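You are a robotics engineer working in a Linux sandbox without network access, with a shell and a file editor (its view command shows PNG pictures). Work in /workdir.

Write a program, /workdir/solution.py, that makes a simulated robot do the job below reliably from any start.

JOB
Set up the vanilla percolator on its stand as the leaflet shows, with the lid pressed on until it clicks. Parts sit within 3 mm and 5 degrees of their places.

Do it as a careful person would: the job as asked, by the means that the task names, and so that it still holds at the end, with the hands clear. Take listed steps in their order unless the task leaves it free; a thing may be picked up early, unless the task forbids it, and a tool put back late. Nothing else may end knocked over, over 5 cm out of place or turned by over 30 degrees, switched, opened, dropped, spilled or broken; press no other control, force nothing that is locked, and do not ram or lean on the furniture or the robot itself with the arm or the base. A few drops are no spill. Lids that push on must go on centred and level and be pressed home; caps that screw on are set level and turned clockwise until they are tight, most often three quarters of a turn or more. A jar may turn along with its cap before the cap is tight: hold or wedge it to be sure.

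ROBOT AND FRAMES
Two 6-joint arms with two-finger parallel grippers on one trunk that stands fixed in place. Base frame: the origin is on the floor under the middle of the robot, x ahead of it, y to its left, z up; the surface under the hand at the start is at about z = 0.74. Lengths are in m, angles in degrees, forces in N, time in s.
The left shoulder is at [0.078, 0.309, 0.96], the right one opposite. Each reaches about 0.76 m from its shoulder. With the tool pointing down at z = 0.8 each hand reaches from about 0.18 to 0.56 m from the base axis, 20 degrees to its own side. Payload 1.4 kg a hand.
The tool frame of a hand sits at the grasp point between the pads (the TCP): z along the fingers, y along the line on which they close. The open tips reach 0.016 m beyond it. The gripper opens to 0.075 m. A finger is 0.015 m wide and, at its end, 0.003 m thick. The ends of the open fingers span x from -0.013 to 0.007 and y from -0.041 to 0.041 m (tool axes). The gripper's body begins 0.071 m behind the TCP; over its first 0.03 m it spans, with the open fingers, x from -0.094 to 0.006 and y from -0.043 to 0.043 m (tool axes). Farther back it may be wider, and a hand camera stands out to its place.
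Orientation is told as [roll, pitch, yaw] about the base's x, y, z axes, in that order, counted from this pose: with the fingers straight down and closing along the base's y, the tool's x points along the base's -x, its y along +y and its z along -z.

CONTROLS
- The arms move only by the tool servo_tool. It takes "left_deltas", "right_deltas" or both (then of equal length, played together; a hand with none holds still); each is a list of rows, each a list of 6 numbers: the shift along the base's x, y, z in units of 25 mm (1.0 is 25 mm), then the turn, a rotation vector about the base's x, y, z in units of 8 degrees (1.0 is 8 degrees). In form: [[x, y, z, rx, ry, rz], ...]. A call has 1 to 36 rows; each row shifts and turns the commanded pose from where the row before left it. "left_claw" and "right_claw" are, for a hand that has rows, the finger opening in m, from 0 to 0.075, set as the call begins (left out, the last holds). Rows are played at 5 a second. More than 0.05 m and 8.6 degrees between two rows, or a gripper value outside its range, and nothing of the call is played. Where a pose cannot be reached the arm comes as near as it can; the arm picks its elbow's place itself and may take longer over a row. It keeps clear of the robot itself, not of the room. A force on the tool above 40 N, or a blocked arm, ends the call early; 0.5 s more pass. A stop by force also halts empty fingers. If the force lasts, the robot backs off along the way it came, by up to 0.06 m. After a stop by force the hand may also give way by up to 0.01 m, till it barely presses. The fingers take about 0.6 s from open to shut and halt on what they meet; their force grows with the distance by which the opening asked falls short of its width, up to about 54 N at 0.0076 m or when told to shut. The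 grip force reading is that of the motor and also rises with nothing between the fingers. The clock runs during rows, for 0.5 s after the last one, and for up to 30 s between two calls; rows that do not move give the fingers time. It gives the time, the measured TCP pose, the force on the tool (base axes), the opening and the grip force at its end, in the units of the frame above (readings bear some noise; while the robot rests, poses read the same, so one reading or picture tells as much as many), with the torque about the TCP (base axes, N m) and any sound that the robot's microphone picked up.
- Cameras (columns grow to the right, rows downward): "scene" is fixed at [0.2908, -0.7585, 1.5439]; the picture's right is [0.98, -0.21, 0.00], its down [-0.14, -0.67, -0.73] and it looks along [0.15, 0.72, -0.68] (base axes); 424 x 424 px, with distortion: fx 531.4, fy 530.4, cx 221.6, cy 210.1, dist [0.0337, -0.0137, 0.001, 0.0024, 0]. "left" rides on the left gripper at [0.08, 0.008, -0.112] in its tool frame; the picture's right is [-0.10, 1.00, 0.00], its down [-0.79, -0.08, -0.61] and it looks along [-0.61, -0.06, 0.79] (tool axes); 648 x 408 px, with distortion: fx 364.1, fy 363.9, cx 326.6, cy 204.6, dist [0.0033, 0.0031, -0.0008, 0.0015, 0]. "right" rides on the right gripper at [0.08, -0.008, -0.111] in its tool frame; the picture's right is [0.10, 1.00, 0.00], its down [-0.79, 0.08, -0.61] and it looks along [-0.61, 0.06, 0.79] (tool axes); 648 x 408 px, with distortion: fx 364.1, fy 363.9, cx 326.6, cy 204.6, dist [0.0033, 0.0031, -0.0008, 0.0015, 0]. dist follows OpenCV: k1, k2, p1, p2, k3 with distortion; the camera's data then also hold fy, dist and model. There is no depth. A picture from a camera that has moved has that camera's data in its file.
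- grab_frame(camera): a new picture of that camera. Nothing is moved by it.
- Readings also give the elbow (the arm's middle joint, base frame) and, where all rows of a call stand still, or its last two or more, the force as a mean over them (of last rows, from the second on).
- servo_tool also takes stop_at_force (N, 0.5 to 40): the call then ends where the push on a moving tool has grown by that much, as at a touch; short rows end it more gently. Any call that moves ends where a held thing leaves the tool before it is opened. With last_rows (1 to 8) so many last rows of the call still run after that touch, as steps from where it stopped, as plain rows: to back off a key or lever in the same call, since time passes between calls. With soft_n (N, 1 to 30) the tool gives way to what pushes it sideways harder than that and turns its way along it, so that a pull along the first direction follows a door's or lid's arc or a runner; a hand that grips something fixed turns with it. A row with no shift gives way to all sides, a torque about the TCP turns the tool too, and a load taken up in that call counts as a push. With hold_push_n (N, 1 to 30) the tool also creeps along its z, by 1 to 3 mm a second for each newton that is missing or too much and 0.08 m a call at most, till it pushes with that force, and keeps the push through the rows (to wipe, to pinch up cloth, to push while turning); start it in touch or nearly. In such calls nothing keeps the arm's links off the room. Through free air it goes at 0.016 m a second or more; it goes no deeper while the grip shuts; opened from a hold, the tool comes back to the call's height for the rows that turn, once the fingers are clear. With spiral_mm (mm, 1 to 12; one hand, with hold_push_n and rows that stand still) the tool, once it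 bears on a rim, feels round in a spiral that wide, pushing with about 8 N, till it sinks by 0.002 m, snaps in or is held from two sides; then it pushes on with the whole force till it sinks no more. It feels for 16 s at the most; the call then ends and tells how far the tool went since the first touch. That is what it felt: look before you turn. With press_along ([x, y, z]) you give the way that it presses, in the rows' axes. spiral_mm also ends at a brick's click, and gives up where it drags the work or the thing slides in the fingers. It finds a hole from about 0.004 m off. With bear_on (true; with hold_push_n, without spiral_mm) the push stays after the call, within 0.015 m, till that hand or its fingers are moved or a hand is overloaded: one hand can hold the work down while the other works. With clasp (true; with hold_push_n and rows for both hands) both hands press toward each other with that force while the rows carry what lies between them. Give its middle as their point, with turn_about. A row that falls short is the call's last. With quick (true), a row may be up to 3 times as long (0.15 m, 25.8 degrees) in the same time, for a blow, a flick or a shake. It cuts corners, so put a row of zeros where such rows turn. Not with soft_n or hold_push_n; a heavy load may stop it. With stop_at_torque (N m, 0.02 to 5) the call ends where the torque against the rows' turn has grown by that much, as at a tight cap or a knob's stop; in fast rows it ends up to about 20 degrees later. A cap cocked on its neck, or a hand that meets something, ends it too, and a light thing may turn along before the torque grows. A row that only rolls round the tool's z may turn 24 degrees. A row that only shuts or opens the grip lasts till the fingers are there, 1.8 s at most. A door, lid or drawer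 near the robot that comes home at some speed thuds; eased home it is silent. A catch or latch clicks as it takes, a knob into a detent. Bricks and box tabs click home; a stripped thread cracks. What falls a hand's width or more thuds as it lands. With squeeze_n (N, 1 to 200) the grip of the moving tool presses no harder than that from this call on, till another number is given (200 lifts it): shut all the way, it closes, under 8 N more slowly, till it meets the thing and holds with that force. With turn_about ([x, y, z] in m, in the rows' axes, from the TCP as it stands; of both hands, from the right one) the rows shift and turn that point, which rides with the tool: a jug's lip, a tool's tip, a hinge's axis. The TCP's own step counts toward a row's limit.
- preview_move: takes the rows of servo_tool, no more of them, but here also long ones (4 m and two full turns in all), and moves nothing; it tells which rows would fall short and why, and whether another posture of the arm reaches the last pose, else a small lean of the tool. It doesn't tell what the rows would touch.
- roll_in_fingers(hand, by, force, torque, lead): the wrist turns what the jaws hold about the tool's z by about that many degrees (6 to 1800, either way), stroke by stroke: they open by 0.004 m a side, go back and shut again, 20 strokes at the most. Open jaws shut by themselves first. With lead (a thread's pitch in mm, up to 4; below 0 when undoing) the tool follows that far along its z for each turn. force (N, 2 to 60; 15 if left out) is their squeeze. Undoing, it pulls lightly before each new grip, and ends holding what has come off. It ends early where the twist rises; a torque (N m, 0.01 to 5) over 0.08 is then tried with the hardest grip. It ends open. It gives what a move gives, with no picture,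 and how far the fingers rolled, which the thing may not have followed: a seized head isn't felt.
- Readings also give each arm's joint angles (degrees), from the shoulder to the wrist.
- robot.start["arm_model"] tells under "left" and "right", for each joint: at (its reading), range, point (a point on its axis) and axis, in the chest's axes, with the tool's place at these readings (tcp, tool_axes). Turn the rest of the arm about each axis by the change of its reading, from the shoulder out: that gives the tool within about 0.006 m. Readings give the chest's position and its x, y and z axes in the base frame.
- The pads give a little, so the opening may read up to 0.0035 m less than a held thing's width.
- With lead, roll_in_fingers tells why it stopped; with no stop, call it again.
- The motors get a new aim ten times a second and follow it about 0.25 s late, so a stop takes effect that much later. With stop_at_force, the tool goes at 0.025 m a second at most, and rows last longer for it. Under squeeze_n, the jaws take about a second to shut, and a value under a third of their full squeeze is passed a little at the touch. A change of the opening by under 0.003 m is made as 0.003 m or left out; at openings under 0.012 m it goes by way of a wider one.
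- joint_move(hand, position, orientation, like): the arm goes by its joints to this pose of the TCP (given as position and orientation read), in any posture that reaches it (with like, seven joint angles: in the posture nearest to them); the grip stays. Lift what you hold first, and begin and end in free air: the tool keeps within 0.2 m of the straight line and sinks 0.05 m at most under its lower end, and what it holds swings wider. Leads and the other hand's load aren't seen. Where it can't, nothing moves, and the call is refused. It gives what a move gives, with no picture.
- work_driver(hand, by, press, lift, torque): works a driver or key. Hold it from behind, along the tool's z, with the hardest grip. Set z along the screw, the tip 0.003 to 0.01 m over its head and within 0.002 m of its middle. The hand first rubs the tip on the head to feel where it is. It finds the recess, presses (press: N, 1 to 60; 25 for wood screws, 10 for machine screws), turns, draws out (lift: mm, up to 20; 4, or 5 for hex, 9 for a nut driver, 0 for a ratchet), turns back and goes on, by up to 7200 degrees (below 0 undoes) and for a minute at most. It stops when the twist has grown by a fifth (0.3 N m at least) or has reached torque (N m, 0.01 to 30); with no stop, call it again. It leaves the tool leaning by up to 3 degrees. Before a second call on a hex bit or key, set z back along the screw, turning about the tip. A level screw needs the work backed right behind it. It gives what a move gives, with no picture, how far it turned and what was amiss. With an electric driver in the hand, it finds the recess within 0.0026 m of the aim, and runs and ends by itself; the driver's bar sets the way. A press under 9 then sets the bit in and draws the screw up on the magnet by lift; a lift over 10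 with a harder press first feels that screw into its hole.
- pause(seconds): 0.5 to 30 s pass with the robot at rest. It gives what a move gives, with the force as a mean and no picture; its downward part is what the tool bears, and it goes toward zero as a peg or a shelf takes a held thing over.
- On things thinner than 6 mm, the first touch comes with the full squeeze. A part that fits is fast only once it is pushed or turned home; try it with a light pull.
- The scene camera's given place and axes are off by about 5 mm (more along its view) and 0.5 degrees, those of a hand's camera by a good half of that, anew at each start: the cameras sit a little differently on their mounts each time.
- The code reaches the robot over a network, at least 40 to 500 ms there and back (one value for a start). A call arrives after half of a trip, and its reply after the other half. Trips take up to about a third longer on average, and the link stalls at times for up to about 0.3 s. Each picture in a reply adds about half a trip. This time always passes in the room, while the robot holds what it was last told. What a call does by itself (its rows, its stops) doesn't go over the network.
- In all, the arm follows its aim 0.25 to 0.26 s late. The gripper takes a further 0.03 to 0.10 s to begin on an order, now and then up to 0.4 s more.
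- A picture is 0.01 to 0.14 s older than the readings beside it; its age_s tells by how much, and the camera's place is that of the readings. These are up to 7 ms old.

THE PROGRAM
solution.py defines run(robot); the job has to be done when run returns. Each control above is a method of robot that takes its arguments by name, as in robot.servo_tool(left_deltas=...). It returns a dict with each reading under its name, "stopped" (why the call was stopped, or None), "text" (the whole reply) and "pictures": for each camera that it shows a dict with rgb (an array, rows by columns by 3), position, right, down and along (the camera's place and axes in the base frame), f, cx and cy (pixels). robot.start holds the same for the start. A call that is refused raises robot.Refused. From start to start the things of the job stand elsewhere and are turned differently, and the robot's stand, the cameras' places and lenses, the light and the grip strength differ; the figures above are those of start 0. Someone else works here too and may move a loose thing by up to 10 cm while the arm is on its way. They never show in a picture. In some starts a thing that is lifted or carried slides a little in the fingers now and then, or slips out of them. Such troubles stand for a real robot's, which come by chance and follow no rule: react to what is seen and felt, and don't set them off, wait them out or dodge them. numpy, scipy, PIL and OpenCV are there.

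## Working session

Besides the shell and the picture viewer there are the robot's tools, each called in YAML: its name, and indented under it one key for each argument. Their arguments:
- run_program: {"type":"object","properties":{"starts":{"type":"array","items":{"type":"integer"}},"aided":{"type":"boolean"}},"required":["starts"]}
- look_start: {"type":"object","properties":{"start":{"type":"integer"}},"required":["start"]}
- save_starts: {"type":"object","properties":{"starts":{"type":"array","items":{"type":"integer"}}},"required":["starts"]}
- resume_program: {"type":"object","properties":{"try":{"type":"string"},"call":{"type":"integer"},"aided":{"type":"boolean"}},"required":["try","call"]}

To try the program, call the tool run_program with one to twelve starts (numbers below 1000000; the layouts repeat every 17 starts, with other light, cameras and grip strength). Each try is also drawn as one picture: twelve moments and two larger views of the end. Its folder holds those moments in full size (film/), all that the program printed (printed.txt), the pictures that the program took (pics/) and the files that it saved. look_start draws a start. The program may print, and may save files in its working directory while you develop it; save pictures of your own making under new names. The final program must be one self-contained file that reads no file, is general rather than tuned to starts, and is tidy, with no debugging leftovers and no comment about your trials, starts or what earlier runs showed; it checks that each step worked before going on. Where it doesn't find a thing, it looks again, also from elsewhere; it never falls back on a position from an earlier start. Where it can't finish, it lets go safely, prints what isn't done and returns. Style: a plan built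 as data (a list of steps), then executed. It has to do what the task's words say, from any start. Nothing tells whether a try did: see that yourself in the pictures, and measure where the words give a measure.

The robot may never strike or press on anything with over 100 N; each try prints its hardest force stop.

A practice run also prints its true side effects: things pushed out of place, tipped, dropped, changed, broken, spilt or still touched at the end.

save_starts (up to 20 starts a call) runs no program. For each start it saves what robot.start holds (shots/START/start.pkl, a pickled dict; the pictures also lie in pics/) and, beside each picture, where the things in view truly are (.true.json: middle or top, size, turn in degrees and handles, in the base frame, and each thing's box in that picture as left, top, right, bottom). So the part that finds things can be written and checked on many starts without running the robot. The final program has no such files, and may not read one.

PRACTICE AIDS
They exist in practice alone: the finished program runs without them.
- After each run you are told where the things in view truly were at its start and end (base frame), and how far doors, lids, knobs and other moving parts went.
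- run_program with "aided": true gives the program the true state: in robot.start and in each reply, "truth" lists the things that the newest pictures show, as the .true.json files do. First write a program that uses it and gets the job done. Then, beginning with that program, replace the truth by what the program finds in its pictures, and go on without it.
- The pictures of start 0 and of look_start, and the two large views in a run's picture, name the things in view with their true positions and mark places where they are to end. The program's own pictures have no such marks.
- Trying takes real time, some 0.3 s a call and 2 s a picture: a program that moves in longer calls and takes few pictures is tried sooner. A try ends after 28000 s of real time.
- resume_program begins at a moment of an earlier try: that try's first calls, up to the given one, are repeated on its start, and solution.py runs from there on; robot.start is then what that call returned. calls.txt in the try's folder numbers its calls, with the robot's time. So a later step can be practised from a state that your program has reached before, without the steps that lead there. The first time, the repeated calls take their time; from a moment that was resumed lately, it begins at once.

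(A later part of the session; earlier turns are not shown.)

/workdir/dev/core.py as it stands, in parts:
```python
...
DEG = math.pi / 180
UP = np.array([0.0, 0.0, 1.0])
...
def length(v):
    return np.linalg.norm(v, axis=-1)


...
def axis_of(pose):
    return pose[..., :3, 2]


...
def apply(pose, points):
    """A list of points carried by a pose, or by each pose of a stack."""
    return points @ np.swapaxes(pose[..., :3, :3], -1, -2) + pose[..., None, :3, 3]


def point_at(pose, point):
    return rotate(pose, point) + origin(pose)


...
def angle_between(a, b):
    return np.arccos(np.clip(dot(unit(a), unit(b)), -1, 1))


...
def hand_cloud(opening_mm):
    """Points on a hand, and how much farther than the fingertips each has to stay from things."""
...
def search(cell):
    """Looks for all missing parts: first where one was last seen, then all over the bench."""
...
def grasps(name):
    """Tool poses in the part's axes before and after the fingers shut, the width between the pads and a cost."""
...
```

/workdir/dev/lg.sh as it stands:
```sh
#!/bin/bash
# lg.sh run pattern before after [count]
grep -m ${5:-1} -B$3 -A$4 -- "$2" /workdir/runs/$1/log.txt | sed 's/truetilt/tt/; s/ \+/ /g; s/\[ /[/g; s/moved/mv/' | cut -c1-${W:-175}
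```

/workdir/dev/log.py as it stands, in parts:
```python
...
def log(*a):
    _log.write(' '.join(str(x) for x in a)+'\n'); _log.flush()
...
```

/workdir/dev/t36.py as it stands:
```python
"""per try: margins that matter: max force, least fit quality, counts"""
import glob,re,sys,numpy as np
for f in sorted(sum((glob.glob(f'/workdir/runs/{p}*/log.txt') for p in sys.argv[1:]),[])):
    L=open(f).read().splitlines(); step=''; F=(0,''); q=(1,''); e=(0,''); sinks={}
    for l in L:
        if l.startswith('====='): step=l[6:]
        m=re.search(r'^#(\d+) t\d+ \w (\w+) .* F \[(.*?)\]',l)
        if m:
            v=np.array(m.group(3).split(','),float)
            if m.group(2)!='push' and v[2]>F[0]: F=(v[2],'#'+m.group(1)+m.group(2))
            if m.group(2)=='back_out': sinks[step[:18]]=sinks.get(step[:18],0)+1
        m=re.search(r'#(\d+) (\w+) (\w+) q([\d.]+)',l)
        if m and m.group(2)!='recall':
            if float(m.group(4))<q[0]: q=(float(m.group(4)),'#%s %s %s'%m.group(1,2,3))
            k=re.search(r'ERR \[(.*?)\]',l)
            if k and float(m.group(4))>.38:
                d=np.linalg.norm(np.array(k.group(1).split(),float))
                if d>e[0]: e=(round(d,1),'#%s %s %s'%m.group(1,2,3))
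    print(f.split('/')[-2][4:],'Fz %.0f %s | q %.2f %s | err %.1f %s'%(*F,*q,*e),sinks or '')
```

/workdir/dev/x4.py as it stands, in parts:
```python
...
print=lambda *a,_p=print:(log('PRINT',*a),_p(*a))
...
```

```bash
cd /workdir; cp -r src dev/src_026; python3 dev/t36.py 026; W=140 dev/lg.sh 026_start123 "===== hang" 0 600 | sed '/===== lower/,$d' | grep -E "TROUBLE|^--|move|heard|RELAY|sight_load|grip n4" | cut -c1-130 | head -30
```

```text
start102 Fz 4 #268press_lid | q 0.12 #191 views sieve | err 1.5 #45 sight_load beaker 
start119 Fz 4 #290press_lid | q 0.27 #204 views sieve | err 2.2 #187 sight_load basket 
start120 Fz 3 #333travel | q 0.29 #253 views sieve | err 7.8 #159 sight_load body 
start121 Fz 5 #253sink | q 0.26 #186 views sieve | err 2.2 #46 sight_load beaker 
start122 Fz 4 #53sink | q 0.17 #193 views sieve | err 2.1 #99 sight_rest body 
start123 Fz 4 #258sink | q 0.11 #303 views sieve | err 3.2 #100 sight_load body 
start126 Fz 4 #275press_lid | q 0.17 #193 views sieve | err 1.6 #217 sight_load disc 
start127 Fz 3 #242sink | q 0.00 #196 sight_rest disc | err 2.0 #61 sight_rest plate 
start129 Fz 5 #317press_lid | q 0.19 #226 views sieve | err 2.8 #140 sight_load body {'put the bridge pla': 1}
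start130 Fz 4 #285press_lid | q 0.19 #205 views sieve | err 2.8 #63 sight_load beaker {'stand the beaker i': 1}
start133 Fz 4 #373settle | q 0.09 #291 views sieve | err 3.7 #246 sight_load basket 
start192 Fz 6 #118sink | q 0.05 #222 views sieve | err 3.9 #91 sight_rest plate {'put the lid on': 1}
move body right a75 cost 1.9
-- take
#98 t178 r grip n4 [-162.1 253.6 26.3] lag [1.2 2.3 4.5] F [0.3, 0.6, 0.5] w53.2 
 #100 sight_load body q0.45 m[84]/[177] [-119.8 241.6 34.4] tilt 84.7 mv [-0.0 1.0 -1.7] 1.6deg ERR [3.1 -0.5 0.5] tt 89
TROUBLE the body slipped out of the fingers
move body left a75 cost 3.3
-- take
#117 t223 l grip n4 [-211.6 123.3 24.3] lag [0.7 -0.6 -1.0] F [0.8, -0.5, 2.0] w52.9 
 #119 sight_load body q0.56 m[104]/[175] [-166.4 133.0 43.3] tilt 86.6 mv [-0.5 -0.0 -2.0] 0.3deg ERR [1.5 1.8 0.9] tt 86
TROUBLE the body slipped out of the fingers
move body left a52 cost 5.0
-- take
#167 t322 l grip n4 [-184.6 272.7 25.3] lag [-0.9 -0.8 -0.8] F [-0.6, 0.2, 0.0] w50.8 
 #169 sight_load body q0.77 m[136]/[167] [-162.6 218.5 44.9] tilt 85.4 mv [1.3 0.6 -0.6] 0.2deg ERR [1.1 -0.9 -0.5] tt 85
 #175 sight_load body q0.64 m[114 98]/[153 169] [-2.4 -8.6 109.7] tilt 5.1 mv [-1.9 -9.2 -0.6] 5.4deg ERR [-0.7 1.0 0.1] tt 6
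 #187 sight_load body q0.72 m[108 160]/[135 225] [1.4 -2.7 78.4] tilt 1.5 mv [0.6 -2.8 -0.7] 1.5deg ERR [-0.0 0.4 -0.1] tt 1
#194 t366 l grip n4 [2.6 9.6 132.8] lag [-0.5 1.3 -8.7] F [-1.4, 1.2, -0.4] w64.7 
```

```bash
cd /workdir && cat > dev/t38.py <<'E'
"""grips: part, lean, width read, what followed"""
import glob,re,sys,collections,numpy as np
want=sys.argv[1]; S=collections.defaultdict(list)
for f in sorted(sum((glob.glob(f'/workdir/runs/{p}*/log.txt') for p in sys.argv[2:]),[])):
    L=open(f).read().splitlines(); mv=None
    for i,l in enumerate(L):
        m=re.match(r'move (\w+) \w+ a(\d+)',l)
        if m: mv=m.groups()
        if l.startswith('RELAY'): mv=(l.split()[1],'R')
        m=re.search(r' grip n4 .* w([\d.]+)',l)
        if m and mv and any(' take n' in x for x in L[i+1:i+3]):
            end=next((x for x in L[i+1:] if 'slipped' in x or ' grip n4' in x),'')
            S[mv].append('%s%s'%(m[1],'!'+f.split('/')[-2][9:] if 'slipped' in end else ''))
for k in sorted(S):
    if want in('all',k[0]): print(k,' '.join(S[k]) if want!='all' else '%d: %s..%s %s'%(len(S[k]),min(S[k])[:4],max(S[k])[:4],[s for s in S[k] if '!' in s]))
E
python3 dev/t38.py body 021 022 025 026; python3 dev/t38.py all 020 021 022 025 026 | grep -v body | grep '!'; cd dev; python3 - <<'E'
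from core import *
c,h,w,k=grasps('body')
for T,kk in zip(h,k):
    lean=angle_between(axis_of(T),-UP)/DEG*np.sign(-T[2,0])
    if 50<abs(lean)<125:
        p,m=hand_cloud(53); P=apply(T,p); near=abs(P[:,2]-.0785)<.004
        print('%.0f h%.0f c%.1f fl%.1f;'%(lean,point_at(T,UP*.008)[2]*1e3,kk,(length(P[near,:2]).min()*1e3-29) if near.any() else 99),end=' ')
E
```

```text
('body', '38') 54.3 55.1 55.0 55.0 54.9 55.0 54.3 55.1 55.0 54.9 54.9 55.2 54.8 54.9 54.7 54.7 55.1 54.8 54.9 55.1 54.8 54.9 54.6 54.7 54.7 55.1 55.2 55.2
('body', '52') 50.8
('body', '75') 55.2 52.5 53.2 53.0 52.8 51.8 53.6 53.6!95 53.6 53.7 54.2 50.9 51.6 53.2!123 52.9!123 52.4
('body', '90') 50.8 51.2!95 52.1
('body', 'R') 55.0 54.6 55.1 54.8
('basket', '38') 25: 42.6..43.8 ['42.8!105']
('beaker', '38') 15: 46.1..47.4 ['47.4!118', '46.6!120']
('plate', 'R') 6: 53.4..54.1 ['53.8!99']
('sieve', '38') 39: 10.7..11.1 ['10.9!81', '11.0!87', '11.0!99']
-120 h50 c1.5 fl138.1; -112 h52 c1.5 fl111.7; -105 h53 c1.5 fl99.0; -98 h54 c1.5 fl99.0; -90 h55 c1.5 fl99.0; -82 h56 c1.5 fl77.3; -75 h57 c1.5 fl27.8; -68 h58 c1.5 fl13.2; -60 h58 c1.5 fl4.0; -52 h59 c1.5 fl1.0; 82 h56 c1.5 fl-2.0; 90 h55 c1.5 fl0.1; 98 h54 c1.5 fl4.0; 105 h53 c1.5 fl9.5; 112 h52 c1.5 fl20.5; 120 h50 c1.5 fl52.8; -120 h40 c1.7 fl99.0; -112 h42 c1.7 fl107.4; -105 h43 c1.7 fl110.9; -98 h44 c1.7 fl108.1; -90 h45 c1.7 fl102.0; -82 h46 c1.7 fl98.9; -75 h47 c1.7 fl72.8; -68 h48 c1.7 fl31.0; -60 h48 c1.7 fl15.9; -52 h49 c1.7 fl8.5; 75 h47 c1.3 fl-1.1; 82 h46 c1.7 fl2.0; 90 h45 c1.7 fl4.2; 98 h44 c1.7 fl9.8; 105 h43 c1.7 fl24.7; 112 h42 c1.7 fl47.9; 120 h40 c1.7 fl65.4; 
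```

```bash
cd /workdir; ls; ls src dev; wc -l src/*.py; cat build.py; ls dev/resume.txt
```

```text
build.py
dev
pics
runs
shots
solution.py
src
start0
tab.py
dev:
__pycache__
base.py
calib.py
core.py
data.py
ed.py
edge0.py
errm.py
errm2.py
errs.py
fing.py
fing2.py
fitv.py
kin.py
lg.sh
lint.py
log.py
mkcells.py
mont.py
rec.py
replay.py
scan.py
sfm.py
shapes.py
show.py
src_026
state.py
stiff.py
stiff2.py
t1.py
t10.py
t11.py
t12.py
t13.py
t14.py
t15.py
t16.py
t17.py
t18.py
t19.py
t2.py
t20.py
t21.py
t22.py
t23.py
t24.py
t25.py
t26.py
t27.py
t28.py
t29.py
t3.py
t30.py
t31.py
t32.py
t33.py
t34.py
t35.py
t36.py
t37.py
t38.py
t4.py
t5.py
t6.py
t7.py
t8.py
t9.py
txt.py
x1.py
x2.py
x3.py
x4.py
x5.py
x6.py
x7.py
x8.py
zoom.py

src:
a_geom.py
b_chain.py
c_shapes.py
d_models.py
e_vision.py
f2_find.py
f_calib.py
g_cell.py
h_search.py
i_plan.py
j_work.py
k_run.py
   132 src/a_geom.py
    58 src/b_chain.py
   181 src/c_shapes.py
    98 src/d_models.py
   242 src/e_vision.py
   200 src/f2_find.py
   154 src/f_calib.py
   378 src/g_cell.py
   187 src/h_search.py
   258 src/i_plan.py
   279 src/j_work.py
   170 src/k_run.py
  2337 total
"""python3 build.py [tail]: concatenates src/*.py into dev/core.py, and into solution.py (with a dev tail if one is named)"""
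import glob,sys
text='\n\n'.join(open(f).read() for f in sorted(glob.glob('/workdir/src/*.py')))
open('/workdir/dev/core.py','w').write(text)
if len(sys.argv)>1:
    open('/workdir/solution.py','w').write(text if sys.argv[1]=='final' else text+'\n\n'+''.join(open(f'/workdir/dev/{t}.py').read()+'\n' for t in sys.argv[1:]))ls: cannot access 'dev/resume.txt': No such file or directory
```

```bash
cd /workdir; cat src/i_plan.py; cat src/j_work.py
```

```text
# ---------------------------------------------------------------- planning grips


@dataclass(frozen=True)
class Seat:
    """How a part comes to rest. Heights are in mm."""
    onto: str | None = None  # the part on whose axis it sits; None: the stand
    height: float = 0  # of the seat over the origin of that part
    clear: float = 0  # over the seat, where the part first comes near something
    gates: tuple = ()  # over the seat, where it has to enter a narrow opening
    drop: float = 0  # over the seat, where the fingers have to let go


SEATS = {"beaker": Seat(None, 16.3, clear=4.5, gates=(4.5,)),
         "plate": Seat(None, 85.8, clear=17.5, gates=(17.5,)),
         "body": Seat("plate", -20, clear=30, gates=(10,)),
         "sieve": Seat("body", 33.6, clear=56, gates=(56,)),
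         "basket": Seat("sieve", 4, clear=78, gates=(78, 52), drop=6),
         "disc": Seat("sieve", 68, clear=14, gates=(14,)),
         "lid": Seat("body", 80.8, clear=34, gates=(8,))}
BODY_IN_CUP = frame(np.array([-50, 245.3, 1.7]) * MM)

# Where the parts may be gripped: the wall's radius, the height of the fingers' lowest corner,
# the point of the tool's z axis that lies on the part's axis (all in mm), and a cost.
GRIPS = {"beaker": [(24.2, 34, 7, 0), (24.2, 42, 8, 0.4), (24, 22, 7, 0.4)],
         "plate": [(27.9, -2.5, 9, 0), (27.9, 1.5, 9, 0.6)],
         "body": [(26, 50, 8, 0), (26, 40, 7, 0.2)],
         "sieve": [(5.9, 63, 9, 0), (5.9, 68, 10, 0.5), (5.9, 40, 10, 1)],
         "basket": [(22, 50, 9, 0), (22, 53, 9, 0.6), (22, 24, 7, 1)],
         "disc": [(12, 4.7, 10, 0)],
         "lid": [(29.4, 22, 7, 0), (29.4, 30, 8, 0.4), (29.4, 10, 7, 0.4)]}
# Headings at which the pads lie flat on the plate, each with how far askew the fingers may come, to turn it.
PLATE_HEADINGS = np.array([(sense * heading, sense * askew) for sense in (1, -1) for heading, askew in
                           [(73, -16), (73, -8), (73, 0), (90, 0), (107, 0), (107, 8), (107, 16)]]) * DEG
SPINS = spin(np.arange(36) * 10 * DEG)
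APPROACH = 45 * MM
HOVER = 14 * MM
LIFT = 30 * MM
DRAG = 45 * MM
COST_LIMIT = 14


@dataclass
class Move:
    """A way for one hand to take a part up and to set it down."""
    side: str
    hold: Hold
    grasp: np.ndarray  # the tool's pose in the part's axes before the fingers shut
    goal: np.ndarray
    way_in: np.ndarray  # from the grip to where the hand waits before it
    cost: float


def seat_of(cell, name):
    """The pose in which a part is to sit, going by what is already in place."""
    onto, height = SEATS[name].onto, SEATS[name].height
    below = cell.places[onto] if onto in cell.seated else seat_of(cell, onto) if onto else WORLD
    return below @ frame(UP * height * MM)


def in_seat(cell, name):
    """Whether a part, as it was last measured, sits where it belongs."""
    if name not in cell.places:
        return False
    pose = cell.places[name]
    miss = middle_of(name, pose) - middle_of(name, seat_of(cell, name))
    square = SHAPES[name].turned or abs(pose[1, 0]) < math.sin(3 * DEG)
    return length(miss[:2]) < 2.7 * MM and abs(miss[2]) < 3 * MM and tilt_of(pose) < 4.5 * DEG and square


@cache
def grasps(name):
    """Tool poses in the part's axes before and after the fingers shut, the width between the pads and a cost."""
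    shape, found = SHAPES[name], []
    for radius, low, reach, cost in GRIPS[name]:
        for lean in np.arange(-165, 181, 7.5) * DEG:
            height = low + (16 - reach) * math.cos(lean) + 5 * abs(math.sin(lean))
            for heading, askew in [(0, 0)] if shape.turned else PLATE_HEADINGS:
                tool = tool_pose(UP * height * MM, lean, heading) @ frame(-UP * reach * MM)
                points, margins = hand_cloud(round(2 * radius + 1))
                gaps = shape.distance(apply(tool, points), HORIZON + margins) - margins * (margins > 4 * MM)
                if gaps.min() > -0.2 * MM:
                    awkward = min(((lean - 38 * DEG) / (35 * DEG)) ** 2, 1.5) + abs(askew) / (10 * DEG)
                    found.append((spin(askew) @ tool, tool, 2 * radius * MM, cost + awkward))
    return [np.array(column) for column in zip(*found)]


def spins_of(name):
    return SPINS if SHAPES[name].turned else SPINS[:1]


def wide(width):
    """The opening with which the fingers go round a part."""
    return min(OPEN, 1.25 * width + 10 * MM)


def loose(width):
    """The opening with which they leave it."""
    return min(OPEN, width + 14 * MM)


def backed(tools, distance):
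    return shifted(tools, -distance * axis_of(tools))


def reach_cost(cell, side, tools, rise):
    """How awkward it is to have the tool at these poses, to lift it from there and to back it away."""
    costs = np.full(tools.shape[:-2], np.inf)
    camera = point_at(tools, [84 * MM, 0, -117 * MM])
    likely = (axis_of(tools)[..., 2] < 0.15) & (camera[..., 2] > 10 * MM)
    likely[likely] = cell.posture(side, tools[likely], 0)[1] > -8 * DEG
    if likely.any():
        tools = tools[likely]
        angles, room = cell.posture(side, np.array([tools, shifted(tools, UP * rise), backed(tools, APPROACH)]), 1)
        room = room.min(0)
        costs[likely] = np.where(room > JOINT_ROOM, (np.maximum(0, 14 * DEG - room) / (7 * DEG)) ** 2
                                 + ((angles[0, :, 4] - 90 * DEG) / (60 * DEG)) ** 2
                                 + (angles[0, :, 5] / (150 * DEG)) ** 2 + cell.dislike(side, tools), np.inf)
    return costs


def best_stance(cell, side, name, tools, costs, opening):
    """Of some tool poses round a part, the best free one: its cost, its index and the way out from it."""
    best, order = (np.inf, None, None), np.argsort(costs)[:np.isfinite(costs).sum()]
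    for batch in np.array_split(order, 1 + len(order) // 4):
        for upward in (0, 1):
            if len(batch) == 0 or costs[batch[0]] + 0.2 * upward > best[0]:
                break
            ways = APPROACH * unit(upward * UP - (1 - 0.8 * upward) * axis_of(tools[batch]))
            poses = np.concatenate([shifted(tools[batch], share * ways) for share in (0, 0.4, 1)])
            gaps = cell.clearance(side, poses, opening, without=[name], parked=True,
                                  angles=cell.posture(side, poses, 1)[0]).reshape(3, -1) - [[0], [MM], [3 * MM]]
            totals = costs[batch] + 0.2 * upward + np.where(gaps.min(0) > 0.3 * MM, 0, np.inf) \
                + ((np.maximum(0, 9 * MM - gaps) / (6 * MM)) ** 2).sum(0)
            index = totals.argmin()
            best = min(best, (totals[index], batch[index], ways[index]), key=lambda found: found[0])
    return best


class Stances:
    """The ways in which the hands can stand round a part at a pose, worked out as they are asked for."""

    def __init__(self, cell, name, pose, rise=LIFT, holding=False):
        coming, held, widths, _ = grasps(name)
        self.cell, self.name, self.pose, self.known = cell, name, pose, {}
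        self.openings = [loose(width) if holding else wide(width) for width in widths]
        self.tools = pose @ spins_of(name) @ (held if holding else coming)[:, None]
        self.costs = {side: reach_cost(cell, side, self.tools, rise) for side in SIDES}

    def bound(self, side):
        """Per grasp, a cost that its best stance does not fall below."""
        return self.costs[side].min(1)

    def best(self, side, grasp):
        if (side, grasp) not in self.known:
            self.known[side, grasp] = best_stance(self.cell, side, self.name, self.tools[grasp],
                                                  self.costs[side][grasp], self.openings[grasp])
        return self.known[side, grasp]


def seat_stances(cell, name):
    seat = SEATS[name]
    pose = frame(origin(seat_of(cell, name)) + UP * seat.drop * MM)
    return Stances(cell, name, pose, (seat.clear - seat.drop) * MM + HOVER, holding=True)


def best_move(start, end, limit=COST_LIMIT):
    """The best move between two sets of stances, or None."""
    coming, held, widths, costs = grasps(start.name)
    bounds = sorted((bound, side, grasp) for side in SIDES
                    for grasp, bound in enumerate(costs + start.bound(side) + end.bound(side)))
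    best = None
    for bound, side, grasp in bounds:
        if bound >= limit:
            break
        first, taken, way_in = start.best(side, grasp)
        second, left, _ = end.best(side, grasp) if first < limit else (np.inf, None, None)
        if costs[grasp] + first + second < limit:
            limit = costs[grasp] + first + second
            spun = spins_of(start.name)[taken]
            hold = Hold(start.name, inverse(spun @ held[grasp]), widths[grasp])
            best = Move(side, hold, spun @ coming[grasp], end.tools[grasp, left] @ hold.grip, way_in, limit)
    return best


def elbow_room(cell, name, pose):
    """How far a part at this pose would be from the other things on the bench."""
    others = [(shape, place) for shape, place in cell.things() if shape is not SHAPES[name]]
    cloud = apply(pose, SHAPES[name].cloud[::4])
    return min(shape.distance(apply(inverse(place), cloud), 60 * MM).min()
               for shape, place in others + [(SUPPORTS, WORLD), (NEIGHBOURS, WORLD)])


def free_rests(cell, name, pose, tilts=None):
    """Poses in which a part that is now at this pose could rest on free ground; the handiest first."""
    places = np.mgrid[-220:101:40, -280:281:40].reshape(2, -1).T * MM
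    places = places[(places[:, 0] < -90 * MM) | (abs(places[:, 1]) > 150 * MM)]
    steep = min(tilt_of(pose) / DEG + 30, 120)
    steady = [86] if name == "body" else [tilt for tilt in RESTING_TILTS[name] if tilt == 0 or 60 < tilt < steep]
    found = [(-1, BODY_IN_CUP)] if name == "body" else []
    for tilt in tilts or steady:
        headings = np.arange(0, 360, 30 if tilt or not SHAPES[name].turned else 360) * DEG
        for rest in resting_poses(name, tilt, places, headings).reshape(-1, 4, 4):
            room = elbow_room(cell, name, rest)
            if np.ptp(ground_level(apply(rest, SHAPES[name].cloud[::4]))) < 1.5 * MM and room > 25 * MM:
                middle = middle_of(name, rest)
                found.append((length(middle - middle_of(name, pose)) + 0.5 * length(middle - [-0.08, 0, 0])
                              + 0.08 * angle_between(axis_of(rest), [1, 0, 0]) - 3 * room + tilt * MM, rest))
    rests = [rest for _, rest in sorted(found, key=lambda item: item[0])]
    return rests[:30] + rests[30::max(1, len(rests) // 60)]


def best_relay(cell, start, end):
    """A move to a place from which the part can better be taken on, or None."""
    best, fallback, limit = None, None, 2 * COST_LIMIT
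    for tried, rest in enumerate(free_rests(cell, start.name, start.pose)):
        first = best_move(start, Stances(cell, start.name, rest, holding=True), min(limit, COST_LIMIT))
        second = first and best_move(Stances(cell, start.name, rest), end, min(limit - first.cost, COST_LIMIT))
        if second:
            best, limit = first, first.cost + second.cost
        elif first and not fallback and angle_between(axis_of(rest), axis_of(start.pose)) > 50 * DEG:
            fallback = first
        if best and limit < 4 + 0.25 * tried:
            break
    return best or fallback


def best_drag(cell):
    """For a disc that no grip reaches: a hand, its pose with the shut fingertips in the hole and the pull, or None.
    Shut fingers may be rolled, which lifts the camera off the bench and lets the hand lean out farther."""
    pose = cell.places["disc"]
    leans, headings, rolls = np.mgrid[49:58:4, -64:65:8, -100:101:20].reshape(3, -1) * DEG
    tools = tool_pose(point_at(pose, UP * 15 * MM), leans, headings) @ spin(rolls) @ frame(-UP * 16 * MM)
    best, limit = None, COST_LIMIT
    for side in SIDES:
        costs = reach_cost(cell, side, tools, LIFT)
        for swerve in np.array([0, 25, -25, 50, -50]) * DEG:
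            pull = DRAG * rotate(spin(swerve), unit((cell.shoulder(side) - origin(pose)) * [1, 1, 0]))
            if (costs < limit).any() and elbow_room(cell, "disc", shifted(pose, pull)) > 12 * MM:
                near = tools[costs < limit]
                gaps = np.min([cell.clearance(side, shifted(near, share * pull), 0, without=["disc"], parked=True)
                               for share in (0, 0.5, 1)], 0)
                totals = costs[costs < limit] + 3 * swerve ** 2 + (np.maximum(0, 10 * MM - gaps) / (3 * MM)) ** 2
                if totals.min() < limit:
                    best, limit = (side, near[totals.argmin()], pull), totals.min()
    return best


def best_release(cell, side, pose, seat):
    """For a held part and its place: the part's rotation, the way out for the hand and the drop, or None."""
    hold = cell.holds[side]
    for drop in seat.drop + np.array([0, 3, 6]):
        tools = shifted(pose, UP * drop * MM) @ spins_of(hold.name) @ inverse(hold.grip)
        costs = reach_cost(cell, side, tools, (seat.clear - drop) * MM + HOVER)
        cost, index, way_out = best_stance(cell, side, hold.name, tools, costs, loose(hold.width))
        if cost < COST_LIMIT:
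            return (tools[index] @ hold.grip)[:3, :3], way_out, drop * MM
    return None
# ---------------------------------------------------------------- handling the parts

SQUEEZE = 30
FIRM_TOUCH = 12


def preview(cell, side, name, tool):
    """Makes sure from above that all is as it was, before a hand goes down to a pose at a part. Returns the views."""
    ahead = axis_of(tool) - tool[:3, 0]
    view = look_at(cell, side, middle_of(name, cell.places[name]), 0.25, 58 * DEG,
                   heading=math.atan2(ahead[1], ahead[0]))
    if view:
        review(cell, view)
        if sight_rest(cell, name, [view]) > 6 * MM:
            raise Trouble(f"the {name} has shifted")
    return [view] if view else []


def take(cell, move):
    """Grips a part and lifts it clear."""
    side, name, width = move.side, move.hold.name, move.hold.width

    def grasp(share=0):
        return shifted(cell.places[name] @ move.grasp, share * move.way_in)

    views = preview(cell, side, name, grasp())
    cell.travel(side, grasp(1), wide(width))
    cell.settle(side, grasp(1), 3 * MM, 4 * MM, 3 * MM)
    away = cell.tool(side)
    try:
        for share in (0.3, 0):
            views.append(cell.look(side))
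            review(cell, views[-1])
            pose = cell.places[name]
            if sight_rest(cell, name, views[-1:]) > 5 * MM:
                raise Trouble(f"the {name} has shifted")
            cell.places[name] = refit(name, pose, views).pose
            cell.glide(side, grasp(share), 5 * MM, 3)
            cell.settle(side, grasp(share), 1.5 * MM, (1.2 + 6 * share) * MM, 2 * MM)
        if not width - 7.5 * MM < cell.grip(side, 0, squeeze_n=SQUEEZE) < width + 7.5 * MM:
            cell.grip(side, wide(width))
            cell.lose(name)
            raise Trouble(f"the fingers missed the {name}")
    except Trouble:
        cell.glide(side, away)
        raise
    pose, cell.sounds = cell.places.pop(name), []
    cell.holds[side] = Hold(name, inverse(cell.tool(side)) @ pose @ move.grasp @ move.hold.grip, cell.opening(side))
    rise = LIFT
    if length(origin(pose)[:2]) < 20 * MM:
        rise = max(rise, (origin(seat_of(cell, name)) - origin(pose))[2] + SEATS[name].clear * MM + 8 * MM)
    lifted = shifted(cell.tool(side), UP * rise)
    cell.trim(side, np.r_[UP * 2 * LOAD_SAG, 0, 0, 0])
    cell.glide(side, lifted, 4 * MM)
    sight_load(cell, side, [cell.look(side)])


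def post_observer(cell, side, name, pose):
    """Brings the other hand's camera to where it sees a part from the side. Tells whether it is there."""
    mate, point = other(side), point_at(pose, [0, 0, 10 * MM])
    own = unit((point - origin(cell.calibration.camera(side, cell.reading(side)))) * [1, 1, 0])
    across = np.cross(UP, own) * np.sign(dot(np.cross(UP, own), point - cell.shoulder(mate)))
    blockers = [(shape, place) for shape, place in cell.blockers(mate) if shape is not SHAPES[name]]
    tool = cell.vantage(mate, point, 0.26, 28 * DEG, subject=(SHAPES[name], pose, blockers),
                        heading=math.atan2(across[1], across[0]), pull=2)
    if tool is None or cell.route(mate, tool) is None:
        return False
    cell.travel(mate, tool, OPEN)
    return True


class Descent:
    """A held part on its way down to its seat, or to a resting place if one is given."""

    def __init__(self, cell, side, release, seat, rest=None):
        self.cell, self.side, self.seat, self.rest, self.eyes = cell, side, seat, rest, [side]
        self.hold, self.support = cell.holds[side], cell.places.get(seat.onto)
        self.rotation, self.way_out, self.drop = release

    def place(self):
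        return seat_of(self.cell, self.hold.name) if self.rest is None else self.rest

    def goal(self, height):
        """The tool's pose with the part that far over its place. Past the last opening it makes for the middle."""
        gates = np.array(self.seat.gates or [0]) * MM
        aim = np.clip(height, 0, gates.max())
        position = point_at(self.place(), UP * aim) + UP * (height - aim)
        if self.seat.onto and height < gates.min():
            position[:2] *= 0.5 + 0.5 * aim / gates.min()
        return frame(position, self.rotation) @ inverse(self.hold.grip)

    def tip(self):
        return origin(self.hold.grip)

    def height(self):
        return point_at(self.cell.tool(self.side), self.tip())[2] - origin(self.place())[2]

    def feasible(self):
        """Whether the hand can still go all the way down, as the part now sits in it."""
        cell, tools = self.cell, self.goal(self.drop + 3 * MM)[None]
        angles, room = cell.posture(self.side, tools)
        gaps = cell.clearance(self.side, tools, self.hold.width, angles=angles, parked=True)
        return room[0] > 0 and gaps[0] > -2 * MM

    def views(self):
        """Fresh views, placed by the part on which this one is to sit."""
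        cell, onto = self.cell, self.seat.onto
        views = [cell.look(side) for side in self.eyes]
        if onto:
            fit = track(onto, self.support, about_middle(onto, [0.8, 0.8, 0.4], 1.2), views, enough=0.3)
            if fit.quality > 0.45 and fit.matched.sum() > 22:
                cell.places[onto] = fit.pose
                for view, camera in zip(views, fit.cameras):
                    view.pose, view.doubt = camera, spread(0.1, 0.02)
            elif fit.quality < 0.2 and fit.shown.sum() > 80:
                cell.lose(onto)
                raise Trouble(f"the {onto} is no longer in its seat")
        return views

    def hover(self, height, across):
        self.cell.glide(self.side, self.goal(height), 4 * MM, 3)
        self.cell.settle(self.side, self.goal(height), across, 1.5 * MM, 2.5 * MM, self.tip())

    def sink(self, height):
        """Goes down to a height, easing the part past a rim that it meets. Tells whether it got there."""
        cell, side, goal = self.cell, self.side, self.goal(height)
        cell.glide(side, goal, 3 * MM, 3)
        for nudge in range(6):
            miss = cell.miss(side, goal, self.tip())
            if self.height() < max(height + 2.8 * MM, self.drop + 2.2 * MM):
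                cell.trim(side, miss * [0.5, 0.5, 0.7, 0, 0, 0])
                return True
            if cell.reply[side + "_wrist_force"][2] > FIRM_TOUCH:
                break
            stir = rotate(spin(2.4 * nudge), [0.5 * MM * nudge, 0, 0])
            cell.trim(side, np.r_[1.3 * miss[:2], -0.8 * MM, 0, 0, 0])
            cell.glide(side, shifted(goal, stir), rows=3)
        return False

    def sink_by_stages(self, height):
        top = self.height()
        stages = np.linspace(top, height, 1 + math.ceil(abs(top - height) / (15 * MM)))[1:]
        return all(self.sink(stage) for stage in stages)

    def lower(self):
        """Takes the part from over its place down to it, measuring before each opening."""
        for gate in np.array(self.seat.gates) * MM:
            if gate > self.drop:
                if self.height() > gate + 16 * MM and not self.sink_by_stages(gate + 12 * MM):
                    return False
                self.hover(gate + 4 * MM, 1.5 * MM)
                sight_load(self.cell, self.side, self.views())
                self.cell.settle(self.side, self.goal(gate + 4 * MM), 0.8 * MM, 2 * MM, 3 * MM, self.tip(), 4)
                if not self.sink(max(gate - 4.5 * MM, self.drop - MM)):
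                    return False
        slack = min([8, *(gate / 2 for gate in self.seat.gates)]) * MM
        return self.sink_by_stages(self.drop - MM) or self.height() < self.drop + slack

    def enter(self):
        """Brings the part over its place and down into it."""
        cell, side, name = self.cell, self.side, self.hold.name
        top = self.seat.clear * MM + HOVER
        cell.park(other(side))
        cell.travel(side, self.goal(top + 4 * MM))
        cell.settle(side, self.goal(top + 4 * MM), 3 * MM, 5 * MM, 5 * MM, self.tip())
        if post_observer(cell, side, name, cell.tool(side) @ self.hold.grip):
            self.eyes.append(other(side))
        for _ in range(4):
            if not sight_load(cell, side, self.views()) and self.rest is None:
                raise Trouble(f"cannot see how the {name} sits in the fingers")
            if not self.feasible():
                raise Trouble(f"the {name} has turned in the fingers")
            self.hover(top - 5 * MM, 1.5 * MM)
            try:
                if self.lower():
                    return
            except Trouble:
                self.back_out(top)
                raise
            self.back_out(top)
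        raise Trouble(f"the {name} does not go in")

    def back_out(self, top):
        """Goes straight up again, with the part or, if it has slipped, without it."""
        cell, side = self.cell, self.side
        if not cell.holds[side]:
            cell.grip(side, loose(self.hold.width))
        cell.trim(side, np.r_[UP * 5 * MM, 0, 0, 0])
        cell.glide(side, shifted(cell.tool(side), UP * max(0, top + 6 * MM - self.height())), 4 * MM)

    def run(self):
        """Sets the part down, lets go and measures where it has come to rest."""
        cell, side, name = self.cell, self.side, self.hold.name
        self.enter()
        tool = cell.tool(side)
        cell.places[name], cell.holds[side] = shifted(tool @ self.hold.grip, -UP * self.height()), None
        cell.grip(side, loose(self.hold.width))
        cell.trim(side, np.r_[UP * 4 * MM, 0, 0, 0])
        cell.glide(side, shifted(tool, self.way_out), 5 * MM)
        sight_rest(cell, name, self.views())


def set_down(cell, side, wish=None):
    """Leaves a held part on free ground; if it can be, in the pose that is wished."""
    name = cell.holds[side].name
    pose = cell.tool(side) @ cell.holds[side].grip
    steady = ([] if wish is None else [wish]) + free_rests(cell, name, pose)
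    for rests, drop in (steady, 0), (steady, 9), (free_rests(cell, name, pose, [tilt_of(pose) / DEG]), 0):
        for rest in rests:
            in_cup = name == "body" and length(origin(rest) - origin(BODY_IN_CUP)) < MM
            seat = Seat(clear=30, gates=(10,), drop=drop) if in_cup else Seat(clear=drop, drop=drop)
            release = best_release(cell, side, rest, seat)
            if release:
                return Descent(cell, side, release, seat, rest).run()
    raise Trouble(f"there is no place to set the {name} down")


def empty_hands(cell):
    for side in SIDES:
        if cell.holds[side]:
            set_down(cell, side)


def present_stances(cell, name):
    """The stances round a part as it rests now."""
    if name == "basket" and 45 * DEG < tilt_of(cell.places[name]) < 135 * DEG:
        check_ends(cell)
    return Stances(cell, name, cell.places[name])


def drag_disc(cell, side, tool, pull):
    """Slides the disc nearer, with the fingertips in its hole."""
    grasp = frame(-origin(cell.places["disc"])) @ tool

    def over(height):
        return shifted(grasp, origin(cell.places["disc"]) + UP * height * MM)

    preview(cell, side, "disc", tool)
    cell.grip(side, MM)
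    cell.travel(side, over(28))
    cell.settle(side, over(28), 3 * MM, 4 * MM, 3 * MM)
    if sight_rest(cell, "disc", [cell.look(side)]) > 6 * MM:
        raise Trouble("the disc has shifted")
    cell.glide(side, over(6), 5 * MM)
    cell.settle(side, over(6), point=UP * 16 * MM)
    cell.glide(side, over(-14), 4 * MM)
    cell.places["disc"] = shifted(cell.places["disc"], pull)
    try:
        cell.glide(side, over(-14), 3 * MM)
    finally:
        cell.glide(side, shifted(cell.tool(side), UP * 35 * MM), 5 * MM)
    cell.lose("disc")
    search(cell)


def relay(cell, start, end):
    """Puts a part where it can be gripped in a way that suits its seat. Tells whether it was moved."""
    move, drags = best_relay(cell, start, end), 0
    while not move and start.name == "disc" and drags < 3 and (drag := best_drag(cell)):
        drag_disc(cell, *drag)
        move, drags = best_relay(cell, present_stances(cell, "disc"), end), drags + 1
    if move:
        take(cell, move)
        set_down(cell, move.side, move.goal)
    return bool(move or drags)


def fetch(cell, name):
    """Takes a part up in a grip with which it can be put in its seat, and returns the hand."""
    empty_hands(cell)
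    for _ in range(4):
        start, end = present_stances(cell, name), seat_stances(cell, name)
        move = best_move(start, end)
        if move:
            take(cell, move)
            return move.side
        if not relay(cell, start, end):
            break
    raise Trouble(f"no hand can bring the {name} to its seat")
```

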